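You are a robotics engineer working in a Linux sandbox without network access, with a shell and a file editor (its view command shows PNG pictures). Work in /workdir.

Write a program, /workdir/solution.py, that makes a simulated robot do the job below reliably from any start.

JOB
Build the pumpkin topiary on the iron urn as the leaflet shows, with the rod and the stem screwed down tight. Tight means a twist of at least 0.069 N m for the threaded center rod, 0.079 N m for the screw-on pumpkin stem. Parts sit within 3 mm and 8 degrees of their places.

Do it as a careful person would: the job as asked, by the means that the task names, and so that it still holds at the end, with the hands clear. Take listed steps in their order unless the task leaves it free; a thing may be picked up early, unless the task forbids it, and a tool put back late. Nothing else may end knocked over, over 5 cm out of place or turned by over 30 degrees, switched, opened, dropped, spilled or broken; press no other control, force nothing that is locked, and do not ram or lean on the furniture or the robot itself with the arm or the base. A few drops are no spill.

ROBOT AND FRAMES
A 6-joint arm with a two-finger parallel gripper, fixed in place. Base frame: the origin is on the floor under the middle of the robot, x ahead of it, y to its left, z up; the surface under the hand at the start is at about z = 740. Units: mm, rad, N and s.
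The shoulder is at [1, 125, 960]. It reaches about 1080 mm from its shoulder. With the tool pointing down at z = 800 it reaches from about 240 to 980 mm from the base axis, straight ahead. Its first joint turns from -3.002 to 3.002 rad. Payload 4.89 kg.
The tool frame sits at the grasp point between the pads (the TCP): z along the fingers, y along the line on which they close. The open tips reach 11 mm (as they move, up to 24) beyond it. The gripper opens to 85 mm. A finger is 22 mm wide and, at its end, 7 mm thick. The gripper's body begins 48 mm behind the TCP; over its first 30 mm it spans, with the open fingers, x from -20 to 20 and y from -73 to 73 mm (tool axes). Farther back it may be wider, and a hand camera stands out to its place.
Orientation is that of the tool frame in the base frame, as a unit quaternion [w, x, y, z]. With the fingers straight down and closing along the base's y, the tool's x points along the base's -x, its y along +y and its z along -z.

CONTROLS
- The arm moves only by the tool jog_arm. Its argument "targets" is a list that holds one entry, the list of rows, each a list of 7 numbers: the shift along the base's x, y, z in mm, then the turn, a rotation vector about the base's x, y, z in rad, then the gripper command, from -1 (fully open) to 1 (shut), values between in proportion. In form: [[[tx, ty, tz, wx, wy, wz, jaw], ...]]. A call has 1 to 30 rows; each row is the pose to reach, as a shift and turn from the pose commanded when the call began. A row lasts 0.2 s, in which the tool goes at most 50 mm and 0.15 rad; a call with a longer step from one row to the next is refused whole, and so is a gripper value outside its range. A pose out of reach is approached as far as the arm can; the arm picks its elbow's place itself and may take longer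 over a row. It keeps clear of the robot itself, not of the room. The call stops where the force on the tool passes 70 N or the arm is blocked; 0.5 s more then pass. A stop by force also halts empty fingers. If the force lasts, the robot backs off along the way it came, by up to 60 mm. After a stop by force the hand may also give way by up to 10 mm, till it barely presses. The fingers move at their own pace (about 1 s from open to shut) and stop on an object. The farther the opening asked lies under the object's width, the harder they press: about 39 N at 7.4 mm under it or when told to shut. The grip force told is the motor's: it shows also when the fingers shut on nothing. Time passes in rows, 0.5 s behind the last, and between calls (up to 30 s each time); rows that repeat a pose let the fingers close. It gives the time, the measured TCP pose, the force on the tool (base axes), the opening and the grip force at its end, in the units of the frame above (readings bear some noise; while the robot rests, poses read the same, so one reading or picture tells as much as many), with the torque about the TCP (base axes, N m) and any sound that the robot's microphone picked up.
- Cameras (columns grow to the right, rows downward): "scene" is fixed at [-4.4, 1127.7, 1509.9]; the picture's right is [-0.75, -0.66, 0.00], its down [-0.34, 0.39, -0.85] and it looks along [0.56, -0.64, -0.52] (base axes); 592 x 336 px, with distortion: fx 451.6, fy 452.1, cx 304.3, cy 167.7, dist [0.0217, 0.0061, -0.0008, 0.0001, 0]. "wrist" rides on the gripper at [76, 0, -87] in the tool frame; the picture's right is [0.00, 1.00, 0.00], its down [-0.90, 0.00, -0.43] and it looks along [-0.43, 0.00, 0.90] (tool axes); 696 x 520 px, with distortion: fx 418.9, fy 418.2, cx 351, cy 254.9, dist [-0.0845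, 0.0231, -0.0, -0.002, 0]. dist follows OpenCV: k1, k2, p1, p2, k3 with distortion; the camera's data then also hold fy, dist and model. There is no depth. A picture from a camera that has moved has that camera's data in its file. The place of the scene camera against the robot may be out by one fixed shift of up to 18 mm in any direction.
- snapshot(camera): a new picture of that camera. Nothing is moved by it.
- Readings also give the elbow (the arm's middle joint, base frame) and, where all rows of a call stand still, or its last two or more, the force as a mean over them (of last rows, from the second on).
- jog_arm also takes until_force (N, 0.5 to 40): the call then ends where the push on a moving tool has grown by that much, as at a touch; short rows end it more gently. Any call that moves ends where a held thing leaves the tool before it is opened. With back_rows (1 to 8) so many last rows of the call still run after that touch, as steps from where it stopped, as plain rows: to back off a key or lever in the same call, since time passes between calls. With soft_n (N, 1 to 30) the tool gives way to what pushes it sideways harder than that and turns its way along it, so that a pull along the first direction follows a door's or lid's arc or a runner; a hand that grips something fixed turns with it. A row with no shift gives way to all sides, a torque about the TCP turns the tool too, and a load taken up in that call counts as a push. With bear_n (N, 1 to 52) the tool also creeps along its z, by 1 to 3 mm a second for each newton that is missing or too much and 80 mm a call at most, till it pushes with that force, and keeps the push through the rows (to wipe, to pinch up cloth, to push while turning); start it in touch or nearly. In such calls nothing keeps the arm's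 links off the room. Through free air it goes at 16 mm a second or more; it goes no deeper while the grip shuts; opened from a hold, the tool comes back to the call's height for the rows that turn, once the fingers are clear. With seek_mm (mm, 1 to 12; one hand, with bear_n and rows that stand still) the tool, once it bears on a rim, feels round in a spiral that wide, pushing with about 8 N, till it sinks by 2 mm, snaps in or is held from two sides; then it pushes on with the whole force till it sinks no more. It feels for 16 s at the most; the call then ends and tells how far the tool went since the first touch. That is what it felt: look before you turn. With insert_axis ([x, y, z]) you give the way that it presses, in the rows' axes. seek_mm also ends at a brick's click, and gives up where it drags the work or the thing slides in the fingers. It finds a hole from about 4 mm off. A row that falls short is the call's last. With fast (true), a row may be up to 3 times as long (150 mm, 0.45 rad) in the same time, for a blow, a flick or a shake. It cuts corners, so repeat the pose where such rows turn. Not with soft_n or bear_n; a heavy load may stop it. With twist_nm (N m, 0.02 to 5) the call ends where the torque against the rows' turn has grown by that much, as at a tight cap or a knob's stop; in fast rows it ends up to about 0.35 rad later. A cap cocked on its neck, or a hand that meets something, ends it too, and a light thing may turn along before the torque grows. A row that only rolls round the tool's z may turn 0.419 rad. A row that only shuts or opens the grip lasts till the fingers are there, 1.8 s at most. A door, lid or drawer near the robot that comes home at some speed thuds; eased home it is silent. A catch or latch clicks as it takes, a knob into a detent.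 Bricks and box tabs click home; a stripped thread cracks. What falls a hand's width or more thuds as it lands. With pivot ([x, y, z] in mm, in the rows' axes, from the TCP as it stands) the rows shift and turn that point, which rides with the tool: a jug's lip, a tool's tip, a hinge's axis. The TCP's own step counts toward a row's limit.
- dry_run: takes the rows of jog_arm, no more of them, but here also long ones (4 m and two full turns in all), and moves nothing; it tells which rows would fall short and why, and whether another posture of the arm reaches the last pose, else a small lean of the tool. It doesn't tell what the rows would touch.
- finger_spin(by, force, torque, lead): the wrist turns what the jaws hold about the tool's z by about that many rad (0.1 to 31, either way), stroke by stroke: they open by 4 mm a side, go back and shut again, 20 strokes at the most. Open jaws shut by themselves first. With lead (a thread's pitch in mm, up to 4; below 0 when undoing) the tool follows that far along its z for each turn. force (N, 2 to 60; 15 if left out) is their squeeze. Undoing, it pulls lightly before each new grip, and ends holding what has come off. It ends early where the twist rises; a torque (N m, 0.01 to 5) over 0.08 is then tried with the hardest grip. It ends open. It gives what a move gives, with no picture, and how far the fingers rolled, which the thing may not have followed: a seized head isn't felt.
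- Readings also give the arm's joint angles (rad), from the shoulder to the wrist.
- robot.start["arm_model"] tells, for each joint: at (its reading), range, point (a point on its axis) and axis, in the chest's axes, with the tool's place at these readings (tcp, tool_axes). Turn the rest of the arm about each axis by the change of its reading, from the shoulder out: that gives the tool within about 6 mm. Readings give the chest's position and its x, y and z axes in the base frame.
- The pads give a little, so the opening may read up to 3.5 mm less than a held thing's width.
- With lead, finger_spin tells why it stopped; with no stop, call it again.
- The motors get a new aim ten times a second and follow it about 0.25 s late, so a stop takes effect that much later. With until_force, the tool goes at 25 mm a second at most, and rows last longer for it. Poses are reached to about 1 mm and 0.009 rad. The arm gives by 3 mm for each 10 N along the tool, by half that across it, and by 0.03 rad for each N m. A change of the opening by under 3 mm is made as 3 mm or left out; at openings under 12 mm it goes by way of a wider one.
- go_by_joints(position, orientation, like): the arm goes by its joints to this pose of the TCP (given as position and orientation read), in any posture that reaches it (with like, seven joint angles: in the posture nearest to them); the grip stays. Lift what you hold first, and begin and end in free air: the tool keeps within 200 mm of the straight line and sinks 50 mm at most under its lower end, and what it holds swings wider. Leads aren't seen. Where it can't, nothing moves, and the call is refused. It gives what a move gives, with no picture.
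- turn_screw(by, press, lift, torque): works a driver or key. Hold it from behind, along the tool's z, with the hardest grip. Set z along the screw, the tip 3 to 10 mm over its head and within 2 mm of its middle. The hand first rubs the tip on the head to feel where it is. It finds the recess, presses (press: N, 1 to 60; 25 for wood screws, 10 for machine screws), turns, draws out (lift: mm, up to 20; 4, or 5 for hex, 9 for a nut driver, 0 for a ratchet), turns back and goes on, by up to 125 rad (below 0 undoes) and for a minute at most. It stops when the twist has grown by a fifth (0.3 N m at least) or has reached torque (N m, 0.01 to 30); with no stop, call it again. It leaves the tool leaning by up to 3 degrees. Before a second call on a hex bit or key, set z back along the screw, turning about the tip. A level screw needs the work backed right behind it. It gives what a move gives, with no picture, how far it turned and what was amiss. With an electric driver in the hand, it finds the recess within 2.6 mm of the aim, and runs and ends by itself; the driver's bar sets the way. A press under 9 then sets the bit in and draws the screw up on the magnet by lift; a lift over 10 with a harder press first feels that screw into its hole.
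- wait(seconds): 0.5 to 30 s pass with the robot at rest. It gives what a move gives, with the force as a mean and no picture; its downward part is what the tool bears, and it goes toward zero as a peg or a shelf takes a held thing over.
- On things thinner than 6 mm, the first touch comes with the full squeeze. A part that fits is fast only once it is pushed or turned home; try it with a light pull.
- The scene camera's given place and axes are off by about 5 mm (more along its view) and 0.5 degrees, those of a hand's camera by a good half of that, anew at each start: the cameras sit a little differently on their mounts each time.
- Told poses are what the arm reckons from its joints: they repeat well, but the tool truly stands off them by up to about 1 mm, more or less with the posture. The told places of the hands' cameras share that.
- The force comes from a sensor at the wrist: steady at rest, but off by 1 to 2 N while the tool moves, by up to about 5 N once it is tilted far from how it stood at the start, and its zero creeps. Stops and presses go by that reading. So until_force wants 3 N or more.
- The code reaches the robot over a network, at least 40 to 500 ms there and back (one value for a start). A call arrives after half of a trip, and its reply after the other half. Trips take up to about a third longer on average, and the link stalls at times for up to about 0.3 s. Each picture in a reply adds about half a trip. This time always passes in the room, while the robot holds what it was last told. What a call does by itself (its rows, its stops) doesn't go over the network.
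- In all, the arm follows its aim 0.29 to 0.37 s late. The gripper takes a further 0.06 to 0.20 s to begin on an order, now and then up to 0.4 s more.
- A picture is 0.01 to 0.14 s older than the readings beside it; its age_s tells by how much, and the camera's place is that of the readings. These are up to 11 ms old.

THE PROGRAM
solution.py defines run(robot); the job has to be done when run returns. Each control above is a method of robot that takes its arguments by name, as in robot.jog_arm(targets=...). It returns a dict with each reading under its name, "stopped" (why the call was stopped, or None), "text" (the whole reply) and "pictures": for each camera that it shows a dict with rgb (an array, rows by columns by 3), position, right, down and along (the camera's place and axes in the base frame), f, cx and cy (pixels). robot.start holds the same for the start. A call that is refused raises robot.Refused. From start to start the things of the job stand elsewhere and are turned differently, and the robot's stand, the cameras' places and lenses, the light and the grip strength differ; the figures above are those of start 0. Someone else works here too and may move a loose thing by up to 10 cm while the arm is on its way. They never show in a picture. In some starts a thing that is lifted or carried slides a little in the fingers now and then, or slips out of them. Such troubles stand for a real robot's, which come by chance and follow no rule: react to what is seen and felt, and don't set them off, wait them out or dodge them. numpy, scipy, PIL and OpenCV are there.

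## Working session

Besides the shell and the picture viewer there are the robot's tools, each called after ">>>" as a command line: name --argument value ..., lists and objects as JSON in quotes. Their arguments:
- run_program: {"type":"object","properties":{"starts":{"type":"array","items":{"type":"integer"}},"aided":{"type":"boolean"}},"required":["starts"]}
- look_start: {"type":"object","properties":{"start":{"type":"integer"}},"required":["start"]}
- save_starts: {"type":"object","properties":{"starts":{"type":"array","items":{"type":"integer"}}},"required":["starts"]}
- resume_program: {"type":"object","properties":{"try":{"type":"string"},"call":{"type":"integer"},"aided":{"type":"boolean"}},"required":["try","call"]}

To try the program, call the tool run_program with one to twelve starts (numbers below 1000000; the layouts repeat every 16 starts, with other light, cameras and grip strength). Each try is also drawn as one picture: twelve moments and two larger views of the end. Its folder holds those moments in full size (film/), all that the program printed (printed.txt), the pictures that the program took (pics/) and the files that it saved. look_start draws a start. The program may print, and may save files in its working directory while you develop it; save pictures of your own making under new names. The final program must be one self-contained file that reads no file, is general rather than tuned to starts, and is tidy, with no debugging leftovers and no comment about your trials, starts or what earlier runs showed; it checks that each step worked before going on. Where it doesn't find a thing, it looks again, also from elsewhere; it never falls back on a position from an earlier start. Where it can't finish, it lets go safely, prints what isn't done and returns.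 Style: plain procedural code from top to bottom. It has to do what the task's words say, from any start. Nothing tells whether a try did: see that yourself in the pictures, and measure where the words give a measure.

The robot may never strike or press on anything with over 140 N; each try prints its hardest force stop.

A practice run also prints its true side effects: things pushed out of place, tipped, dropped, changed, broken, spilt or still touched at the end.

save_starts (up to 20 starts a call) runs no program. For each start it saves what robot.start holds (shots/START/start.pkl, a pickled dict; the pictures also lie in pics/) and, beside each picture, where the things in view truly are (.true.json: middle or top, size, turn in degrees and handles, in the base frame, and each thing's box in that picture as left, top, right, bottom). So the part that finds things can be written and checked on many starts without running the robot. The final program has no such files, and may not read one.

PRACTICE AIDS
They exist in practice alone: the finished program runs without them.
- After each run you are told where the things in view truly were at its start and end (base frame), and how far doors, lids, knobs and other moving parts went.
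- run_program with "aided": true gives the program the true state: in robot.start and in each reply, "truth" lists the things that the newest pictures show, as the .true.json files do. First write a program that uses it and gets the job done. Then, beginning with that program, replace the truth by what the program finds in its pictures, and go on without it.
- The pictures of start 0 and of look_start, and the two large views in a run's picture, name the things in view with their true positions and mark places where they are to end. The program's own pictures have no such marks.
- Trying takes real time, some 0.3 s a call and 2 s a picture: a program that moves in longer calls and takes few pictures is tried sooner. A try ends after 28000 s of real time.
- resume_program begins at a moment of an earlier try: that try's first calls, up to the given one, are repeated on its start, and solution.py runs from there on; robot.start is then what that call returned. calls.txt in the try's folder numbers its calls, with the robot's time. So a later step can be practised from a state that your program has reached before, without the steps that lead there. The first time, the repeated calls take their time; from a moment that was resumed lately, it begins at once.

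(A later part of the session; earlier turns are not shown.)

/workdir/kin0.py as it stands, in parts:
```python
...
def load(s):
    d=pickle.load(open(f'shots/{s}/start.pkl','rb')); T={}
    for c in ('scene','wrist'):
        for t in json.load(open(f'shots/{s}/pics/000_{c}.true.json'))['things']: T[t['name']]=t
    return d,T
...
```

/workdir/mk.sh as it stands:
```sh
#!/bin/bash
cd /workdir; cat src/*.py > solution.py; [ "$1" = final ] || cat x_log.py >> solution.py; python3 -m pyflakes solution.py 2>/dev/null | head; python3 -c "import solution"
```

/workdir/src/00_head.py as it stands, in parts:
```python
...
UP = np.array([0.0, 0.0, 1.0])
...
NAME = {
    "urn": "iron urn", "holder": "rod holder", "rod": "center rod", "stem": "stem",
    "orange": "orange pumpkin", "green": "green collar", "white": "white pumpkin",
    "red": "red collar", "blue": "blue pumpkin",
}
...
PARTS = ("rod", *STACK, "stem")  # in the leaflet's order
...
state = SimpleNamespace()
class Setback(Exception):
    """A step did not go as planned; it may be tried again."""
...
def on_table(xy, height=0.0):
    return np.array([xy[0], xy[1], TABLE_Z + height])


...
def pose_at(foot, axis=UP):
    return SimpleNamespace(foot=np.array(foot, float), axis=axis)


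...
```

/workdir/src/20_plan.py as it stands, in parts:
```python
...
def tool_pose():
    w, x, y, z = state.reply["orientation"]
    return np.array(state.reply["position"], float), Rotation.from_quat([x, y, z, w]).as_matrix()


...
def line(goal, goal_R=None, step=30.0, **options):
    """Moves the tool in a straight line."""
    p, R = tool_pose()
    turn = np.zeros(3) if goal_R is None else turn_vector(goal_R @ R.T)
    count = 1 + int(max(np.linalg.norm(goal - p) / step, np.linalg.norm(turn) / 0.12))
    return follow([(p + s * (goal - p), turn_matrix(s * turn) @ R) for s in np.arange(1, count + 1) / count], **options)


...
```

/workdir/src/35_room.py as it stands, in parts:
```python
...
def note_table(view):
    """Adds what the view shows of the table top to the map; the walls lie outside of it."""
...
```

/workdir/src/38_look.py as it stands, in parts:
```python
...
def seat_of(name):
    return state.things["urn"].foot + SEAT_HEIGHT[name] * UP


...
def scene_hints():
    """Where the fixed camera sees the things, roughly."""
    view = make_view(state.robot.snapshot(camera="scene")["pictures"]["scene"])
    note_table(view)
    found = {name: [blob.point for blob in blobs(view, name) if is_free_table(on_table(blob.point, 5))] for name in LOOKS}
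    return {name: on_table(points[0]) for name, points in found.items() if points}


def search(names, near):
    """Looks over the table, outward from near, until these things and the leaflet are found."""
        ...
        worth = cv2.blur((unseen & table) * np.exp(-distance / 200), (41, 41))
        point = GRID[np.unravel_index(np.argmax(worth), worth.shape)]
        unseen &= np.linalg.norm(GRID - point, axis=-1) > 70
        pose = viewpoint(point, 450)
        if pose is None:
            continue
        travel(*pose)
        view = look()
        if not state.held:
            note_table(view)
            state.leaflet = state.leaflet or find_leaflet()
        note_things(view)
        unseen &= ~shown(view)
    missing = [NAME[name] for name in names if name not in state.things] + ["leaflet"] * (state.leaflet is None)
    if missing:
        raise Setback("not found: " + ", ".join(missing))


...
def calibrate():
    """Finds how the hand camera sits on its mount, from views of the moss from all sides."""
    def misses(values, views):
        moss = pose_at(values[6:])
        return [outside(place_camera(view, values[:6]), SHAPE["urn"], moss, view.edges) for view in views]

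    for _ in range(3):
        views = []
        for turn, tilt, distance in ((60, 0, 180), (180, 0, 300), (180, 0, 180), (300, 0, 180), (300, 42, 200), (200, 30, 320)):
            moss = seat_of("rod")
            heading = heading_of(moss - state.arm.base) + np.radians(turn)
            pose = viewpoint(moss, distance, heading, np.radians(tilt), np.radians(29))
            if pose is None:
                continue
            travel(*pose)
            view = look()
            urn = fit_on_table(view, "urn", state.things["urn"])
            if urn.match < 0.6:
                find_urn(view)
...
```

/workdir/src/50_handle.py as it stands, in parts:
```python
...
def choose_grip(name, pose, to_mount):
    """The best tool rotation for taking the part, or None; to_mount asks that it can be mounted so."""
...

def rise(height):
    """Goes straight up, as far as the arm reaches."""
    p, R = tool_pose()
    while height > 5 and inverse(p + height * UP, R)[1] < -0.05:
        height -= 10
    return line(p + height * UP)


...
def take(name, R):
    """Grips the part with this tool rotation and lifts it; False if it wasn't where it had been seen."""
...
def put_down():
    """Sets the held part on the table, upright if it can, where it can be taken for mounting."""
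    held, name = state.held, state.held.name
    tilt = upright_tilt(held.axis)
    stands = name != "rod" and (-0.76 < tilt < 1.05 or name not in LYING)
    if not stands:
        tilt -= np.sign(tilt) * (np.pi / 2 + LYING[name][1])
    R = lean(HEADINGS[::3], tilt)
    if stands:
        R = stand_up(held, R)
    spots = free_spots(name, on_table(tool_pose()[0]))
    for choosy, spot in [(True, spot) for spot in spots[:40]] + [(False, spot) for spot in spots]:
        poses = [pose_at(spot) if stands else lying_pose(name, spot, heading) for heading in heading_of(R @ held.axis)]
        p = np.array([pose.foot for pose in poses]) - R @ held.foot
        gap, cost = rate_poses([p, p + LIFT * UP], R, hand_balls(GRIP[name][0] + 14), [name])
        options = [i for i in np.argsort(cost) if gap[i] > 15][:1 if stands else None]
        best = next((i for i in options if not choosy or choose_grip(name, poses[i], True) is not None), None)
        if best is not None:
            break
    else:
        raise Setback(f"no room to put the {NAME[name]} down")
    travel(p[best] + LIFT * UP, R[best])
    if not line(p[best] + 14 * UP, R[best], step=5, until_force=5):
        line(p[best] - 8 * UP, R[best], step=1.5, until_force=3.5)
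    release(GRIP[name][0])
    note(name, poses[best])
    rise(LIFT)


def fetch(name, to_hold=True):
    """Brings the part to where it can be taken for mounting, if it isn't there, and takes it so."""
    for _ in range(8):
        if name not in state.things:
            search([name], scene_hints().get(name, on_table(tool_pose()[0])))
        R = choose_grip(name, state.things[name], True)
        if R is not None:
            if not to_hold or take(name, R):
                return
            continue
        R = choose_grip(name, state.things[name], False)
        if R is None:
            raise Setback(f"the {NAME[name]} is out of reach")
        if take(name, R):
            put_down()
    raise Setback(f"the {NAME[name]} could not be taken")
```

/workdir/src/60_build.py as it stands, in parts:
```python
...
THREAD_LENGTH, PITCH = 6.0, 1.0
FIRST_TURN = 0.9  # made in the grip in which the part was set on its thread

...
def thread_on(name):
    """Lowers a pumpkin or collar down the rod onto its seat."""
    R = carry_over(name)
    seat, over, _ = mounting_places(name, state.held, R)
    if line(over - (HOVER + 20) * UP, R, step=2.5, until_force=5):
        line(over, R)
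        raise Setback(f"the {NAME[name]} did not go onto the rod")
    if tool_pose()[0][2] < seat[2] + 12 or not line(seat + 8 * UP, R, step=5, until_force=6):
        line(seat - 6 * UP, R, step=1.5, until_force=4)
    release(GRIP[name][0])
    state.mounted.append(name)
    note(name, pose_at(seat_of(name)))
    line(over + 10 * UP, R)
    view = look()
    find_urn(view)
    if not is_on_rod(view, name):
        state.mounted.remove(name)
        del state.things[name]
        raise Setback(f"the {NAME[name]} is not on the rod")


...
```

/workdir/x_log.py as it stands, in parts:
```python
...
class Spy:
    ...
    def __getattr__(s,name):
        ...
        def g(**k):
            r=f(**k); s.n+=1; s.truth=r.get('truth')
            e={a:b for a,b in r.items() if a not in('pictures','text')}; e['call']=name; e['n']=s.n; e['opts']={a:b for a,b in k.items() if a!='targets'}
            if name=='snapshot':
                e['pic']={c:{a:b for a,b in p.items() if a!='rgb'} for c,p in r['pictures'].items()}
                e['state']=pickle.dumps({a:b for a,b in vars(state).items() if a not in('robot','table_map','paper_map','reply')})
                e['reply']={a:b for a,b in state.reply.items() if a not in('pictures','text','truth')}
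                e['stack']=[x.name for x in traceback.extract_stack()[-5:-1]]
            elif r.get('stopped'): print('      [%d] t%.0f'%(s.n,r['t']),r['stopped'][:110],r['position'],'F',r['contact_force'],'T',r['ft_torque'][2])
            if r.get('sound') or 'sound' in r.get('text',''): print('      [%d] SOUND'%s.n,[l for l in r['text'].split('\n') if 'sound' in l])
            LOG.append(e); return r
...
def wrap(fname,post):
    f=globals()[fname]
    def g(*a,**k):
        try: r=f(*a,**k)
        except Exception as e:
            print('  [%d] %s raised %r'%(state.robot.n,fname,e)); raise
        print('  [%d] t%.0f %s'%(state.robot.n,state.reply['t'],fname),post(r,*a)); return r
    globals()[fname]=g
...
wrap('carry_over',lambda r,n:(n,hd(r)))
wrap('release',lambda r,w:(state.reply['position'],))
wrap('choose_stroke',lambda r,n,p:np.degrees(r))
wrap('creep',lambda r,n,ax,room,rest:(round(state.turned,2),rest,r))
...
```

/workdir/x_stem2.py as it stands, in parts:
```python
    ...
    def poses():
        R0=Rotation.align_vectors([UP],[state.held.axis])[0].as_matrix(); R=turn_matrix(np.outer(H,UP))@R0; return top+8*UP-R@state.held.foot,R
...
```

```bash
cd /workdir && python3 - <<'E'
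import pickle,numpy as np
from scipy.spatial.transform import Rotation as Ro
L=pickle.load(open('runs/018_start4/log.pkl','rb'))
def y(e,k):
    for t in e['truth'] or []:
        if k in t['name']: return t['yaw'],t['foot_top_z']
for e in L[106:118]+L[280:304]:
    if 'orientation' not in e: continue
    w,x,yy,z=e['orientation']; R=Ro.from_quat([x,yy,z,w]).as_matrix()
    print(e['n'],e.get('t'),'hand %.1f'%np.degrees(np.arctan2(R[1,0],R[0,0])),e.get('ft_torque')[2],e.get('opening'),'rod',y(e,'threaded'),'stem',y(e,'stem'),'urn',y(e,'cast'),'blue',y(e,'blue'))
E
```

```text
107 280.5 hand -84.5 0.01 28.5 rod (33.0, [812.0, 953.0]) stem (86.0, [734.0, 767.0]) urn (-111.0, [740.0, 820.0]) blue (-52.0, [740.0, 772.0])
108 283.8 hand -0.3 0.01 28.5 rod (33.0, [812.0, 953.0]) stem (86.0, [734.0, 767.0]) urn (-111.0, [740.0, 820.0]) blue (-52.0, [740.0, 772.0])
109 285.7 hand -0.3 0.0 11.5 rod (33.0, [812.0, 953.0]) stem (86.0, [734.0, 767.0]) urn (-111.0, [740.0, 820.0]) blue (-52.0, [740.0, 772.0])
110 290.2 hand -82.5 0.04 11.5 rod (-49.0, [812.0, 953.0]) stem (86.0, [734.0, 767.0]) urn (-111.0, [740.0, 820.0]) blue (-52.0, [740.0, 772.0])
111 293.1 hand -129.3 -0.08 11.5 rod (-96.0, [812.0, 953.0]) stem (86.0, [734.0, 767.0]) urn (-111.0, [740.0, 820.0]) blue (-52.0, [740.0, 772.0])
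112 294.2 hand -131.0 0.1 11.5 rod (-97.0, [812.0, 953.0]) stem (86.0, [734.0, 767.0]) urn (-111.0, [740.0, 820.0]) blue (-52.0, [740.0, 772.0])
113 295.2 hand -133.3 0.12 11.5 rod (-100.0, [812.0, 953.0]) stem (86.0, [734.0, 767.0]) urn (-111.0, [740.0, 820.0]) blue (-52.0, [740.0, 772.0])
114 296.3 hand -135.6 0.13 11.5 rod (-102.0, [812.0, 953.0]) stem (86.0, [734.0, 767.0]) urn (-111.0, [740.0, 820.0]) blue (-52.0, [740.0, 772.0])
115 297.4 hand -138.1 0.15 11.5 rod (-104.0, [812.0, 953.0]) stem (86.0, [734.0, 767.0]) urn (-111.0, [740.0, 820.0]) blue (-52.0, [740.0, 772.0])
116 299.1 hand -138.1 0.02 28.5 rod (-104.0, [812.0, 953.0]) stem (86.0, [734.0, 767.0]) urn (-111.0, [740.0, 820.0]) blue (-52.0, [740.0, 772.0])
117 300.6 hand -138.1 0.01 28.5 rod (-104.0, [812.0, 953.0]) stem (86.0, [734.0, 767.0]) urn (-111.0, [740.0, 820.0]) blue (-52.0, [740.0, 772.0])
118 302.5 hand -138.1 0.01 80.3 rod (-104.0, [812.0, 953.0]) stem (86.0, [734.0, 767.0]) urn (-111.0, [740.0, 820.0]) blue (-52.0, [740.0, 772.0])
281 698.5 hand 30.4 0.01 32.9 rod (-104.0, [812.0, 953.0]) stem (81.0, [944.0, 976.0]) urn (-111.0, [740.0, 820.0]) blue (-26.0, [912.0, 944.0])
282 702.6 hand 152.9 0.03 32.9 rod (-104.0, [812.0, 953.0]) stem (81.0, [944.0, 976.0]) urn (-111.0, [740.0, 820.0]) blue (-26.0, [912.0, 944.0])
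283 706.7 hand -84.6 0.02 32.9 rod (-104.0, [812.0, 953.0]) stem (81.0, [944.0, 976.0]) urn (-111.0, [740.0, 820.0]) blue (-26.0, [912.0, 944.0])
284 710.0 hand -0.5 0.03 32.9 rod (-104.0, [812.0, 953.0]) stem (81.0, [944.0, 976.0]) urn (-111.0, [740.0, 820.0]) blue (-26.0, [912.0, 944.0])
285 711.8 hand -0.5 0.03 17.8 rod (-104.0, [812.0, 953.0]) stem (81.0, [944.0, 976.0]) urn (-111.0, [740.0, 820.0]) blue (-26.0, [912.0, 944.0])
286 715.9 hand -82.6 0.04 17.0 rod (-104.0, [812.0, 953.0]) stem (-1.0, [944.0, 976.0]) urn (-111.0, [740.0, 820.0]) blue (-26.0, [912.0, 944.0])
287 720.5 hand -142.6 -0.05 17.0 rod (-104.0, [812.0, 953.0]) stem (-61.0, [944.0, 976.0]) urn (-111.0, [740.0, 820.0]) blue (-26.0, [912.0, 944.0])
288 721.6 hand -143.9 0.1 17.0 rod (-104.0, [812.0, 953.0]) stem (-63.0, [944.0, 976.0]) urn (-111.0, [740.0, 820.0]) blue (-26.0, [912.0, 944.0])
289 722.7 hand -146.4 0.1 17.0 rod (-104.0, [812.0, 953.0]) stem (-65.0, [944.0, 976.0]) urn (-111.0, [740.0, 820.0]) blue (-26.0, [912.0, 944.0])
290 723.8 hand -148.8 0.11 17.0 rod (-104.0, [812.0, 953.0]) stem (-68.0, [944.0, 976.0]) urn (-111.0, [740.0, 820.0]) blue (-26.0, [912.0, 944.0])
291 724.9 hand -151.0 0.11 17.0 rod (-104.0, [812.0, 953.0]) stem (-70.0, [944.0, 976.0]) urn (-111.0, [740.0, 820.0]) blue (-26.0, [912.0, 944.0])
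292 726.0 hand -153.4 0.11 17.0 rod (-104.0, [812.0, 953.0]) stem (-72.0, [944.0, 976.0]) urn (-111.0, [740.0, 820.0]) blue (-26.0, [912.0, 944.0])
293 727.1 hand -155.5 0.12 17.0 rod (-104.0, [812.0, 953.0]) stem (-74.0, [944.0, 976.0]) urn (-111.0, [740.0, 820.0]) blue (-26.0, [912.0, 944.0])
294 728.2 hand -157.9 0.13 17.0 rod (-104.0, [812.0, 953.0]) stem (-77.0, [944.0, 976.0]) urn (-111.0, [740.0, 820.0]) blue (-26.0, [912.0, 944.0])
295 729.3 hand -160.0 0.14 17.0 rod (-104.0, [812.0, 953.0]) stem (-79.0, [944.0, 976.0]) urn (-111.0, [740.0, 820.0]) blue (-26.0, [912.0, 944.0])
296 730.4 hand -162.4 0.14 17.0 rod (-104.0, [812.0, 953.0]) stem (-81.0, [944.0, 976.0]) urn (-111.0, [740.0, 820.0]) blue (-26.0, [912.0, 944.0])
297 731.5 hand -164.5 0.13 17.0 rod (-104.0, [812.0, 953.0]) stem (-83.0, [944.0, 976.0]) urn (-111.0, [740.0, 820.0]) blue (-26.0, [912.0, 944.0])
298 732.5 hand -166.8 0.15 17.0 rod (-104.0, [812.0, 953.0]) stem (-86.0, [944.0, 976.0]) urn (-111.0, [740.0, 820.0]) blue (-26.0, [912.0, 944.0])
299 733.6 hand -169.1 0.14 17.0 rod (-104.0, [812.0, 953.0]) stem (-88.0, [944.0, 976.0]) urn (-111.0, [740.0, 820.0]) blue (-27.0, [912.0, 944.0])
300 734.7 hand -171.5 0.16 17.0 rod (-104.0, [812.0, 953.0]) stem (-90.0, [944.0, 976.0]) urn (-111.0, [740.0, 820.0]) blue (-27.0, [912.0, 944.0])
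301 735.8 hand -173.9 0.16 17.0 rod (-104.0, [812.0, 953.0]) stem (-93.0, [944.0, 976.0]) urn (-111.0, [740.0, 820.0]) blue (-27.0, [912.0, 944.0])
302 737.5 hand -173.9 0.01 32.9 rod (-104.0, [812.0, 953.0]) stem (-93.0, [944.0, 976.0]) urn (-111.0, [740.0, 820.0]) blue (-27.0, [912.0, 944.0])
303 739.0 hand -173.9 0.01 32.9 rod (-104.0, [812.0, 953.0]) stem (-93.0, [944.0, 976.0]) urn (-111.0, [740.0, 820.0]) blue (-27.0, [912.0, 944.0])
304 740.9 hand -173.9 0.0 32.9 rod (-104.0, [812.0, 953.0]) stem (-93.0, [944.0, 976.0]) urn (-111.0, [740.0, 820.0]) blue (-27.0, [912.0, 944.0])
```

```bash
cd /workdir && python3 - <<'E'
import re
def sub(f,a,b):
    s=open(f).read(); assert s.count(a)==1,(f,a,s.count(a)); open(f,'w').write(s.replace(a,b))
sub('src/38_look.py',"""        if not state.held:
            note_table(view)
""","""        if not state.held:
            state.tint = view.tint
            note_table(view)
""")
sub('src/50_handle.py',"""def rise(height):""","""def can_take_in_turn(name, pose, to_mount):
    \"\"\"Whether the part can be taken from this pose once the parts before it are mounted.\"\"\"
    things, mounted = state.things, state.mounted
    state.mounted = list(PARTS[:PARTS.index(name)])
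    state.things = things | {part: pose_at(seat_of(part)) for part in state.mounted}
    R = choose_grip(name, pose, to_mount)
    state.things, state.mounted = things, mounted
    return R is not None


def rise(height):""")
sub('src/50_handle.py',"if not choosy or choose_grip(name, poses[i], True) is not None), None)","if not choosy or can_take_in_turn(name, poses[i], True)), None)")
sub('src/50_handle.py','''def fetch(name, to_hold=True):
    """Brings the part to where it can be taken for mounting, if it isn't there, and takes it so."""
    for _ in range(8):
        if name not in state.things:
            search([name], scene_hints().get(name, on_table(tool_pose()[0])))
        R = choose_grip(name, state.things[name], True)
        if R is not None:
            if not to_hold or take(name, R):
                return
            continue
        R = choose_grip(name, state.things[name], False)
        if R is None:
            raise Setback(f"the {NAME[name]} is out of reach")
        if take(name, R):
            put_down()
    raise Setback(f"the {NAME[name]} could not be taken")
''','''def locate(name):
    if name not in state.things:
        search([name], scene_hints().get(name, on_table(tool_pose()[0])))
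    return state.things[name]


def shift_part(name):
    """Takes the part in any grip and sets it down in a handier place."""
    R = choose_grip(name, state.things[name], False)
    if R is None:
        raise Setback(f"the {NAME[name]} is out of reach")
    if take(name, R):
        put_down()


def fetch(name):
    """Takes the part in a grip in which it can be mounted."""
    for _ in range(8):
        R = choose_grip(name, locate(name), True)
        if R is None:
            shift_part(name)
        elif take(name, R):
            return
    raise Setback(f"the {NAME[name]} could not be taken")
''')
sub('src/60_build.py','''    if name not in state.things:
        search([name], scene_hints().get(name, on_table(tool_pose()[0])))
    if choose_grip(name, state.things[name], True) is None:
        fetch(name, to_hold=False)
''','''    for _ in range(3):
        if can_take_in_turn(name, locate(name), False) or choose_grip(name, state.things[name], False) is None:
            return
        shift_part(name)
''')
sub('src/60_build.py','''    if tool_pose()[0][2] < seat[2] + 12 or not line(seat + 8 * UP, R, step=5, until_force=6):
        line(seat - 6 * UP, R, step=1.5, until_force=4)
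''','''    aside = np.zeros(3)
    for _ in range(4):
        free = np.array(state.reply["contact_force"])
        if tool_pose()[0][2] < seat[2] + 12 or not line(seat + aside + 8 * UP, R, step=5, until_force=6):
            break
        aside += GIVE * (state.reply["contact_force"] - free) * [1, 1, 0]  # it rubs on the rod
    line(seat + aside - 6 * UP, R, step=1.5, until_force=4)
''')
sub('src/60_build.py','''FIRST_TURN = 0.9''','''GIVE = 0.2  # mm by which the hand makes way for each newton that pushes it sideways
FIRST_TURN = 0.9''')
s=open('x_log.py').read()
s=s.replace("wrap('release',lambda r,w:(state.reply['position'],))\n","")
s=s.replace("r['stopped'][:110]","r['stopped'].replace('the force on the tool changed by as much as was asked','TOUCH').split(';')[0][:110]")
s=s.replace("print('  [%d] t%.0f %s'%(state.robot.n,state.reply['t'],fname),post(r,*a))","print('  [%d] t%.0f %s'%(state.robot.n,state.reply['t'],fname),str(post(r,*a)).replace('np.float64','').replace('array',''))")
open('x_log.py','w').write(s)
E
./mk.sh
```

```text
(no output)
```

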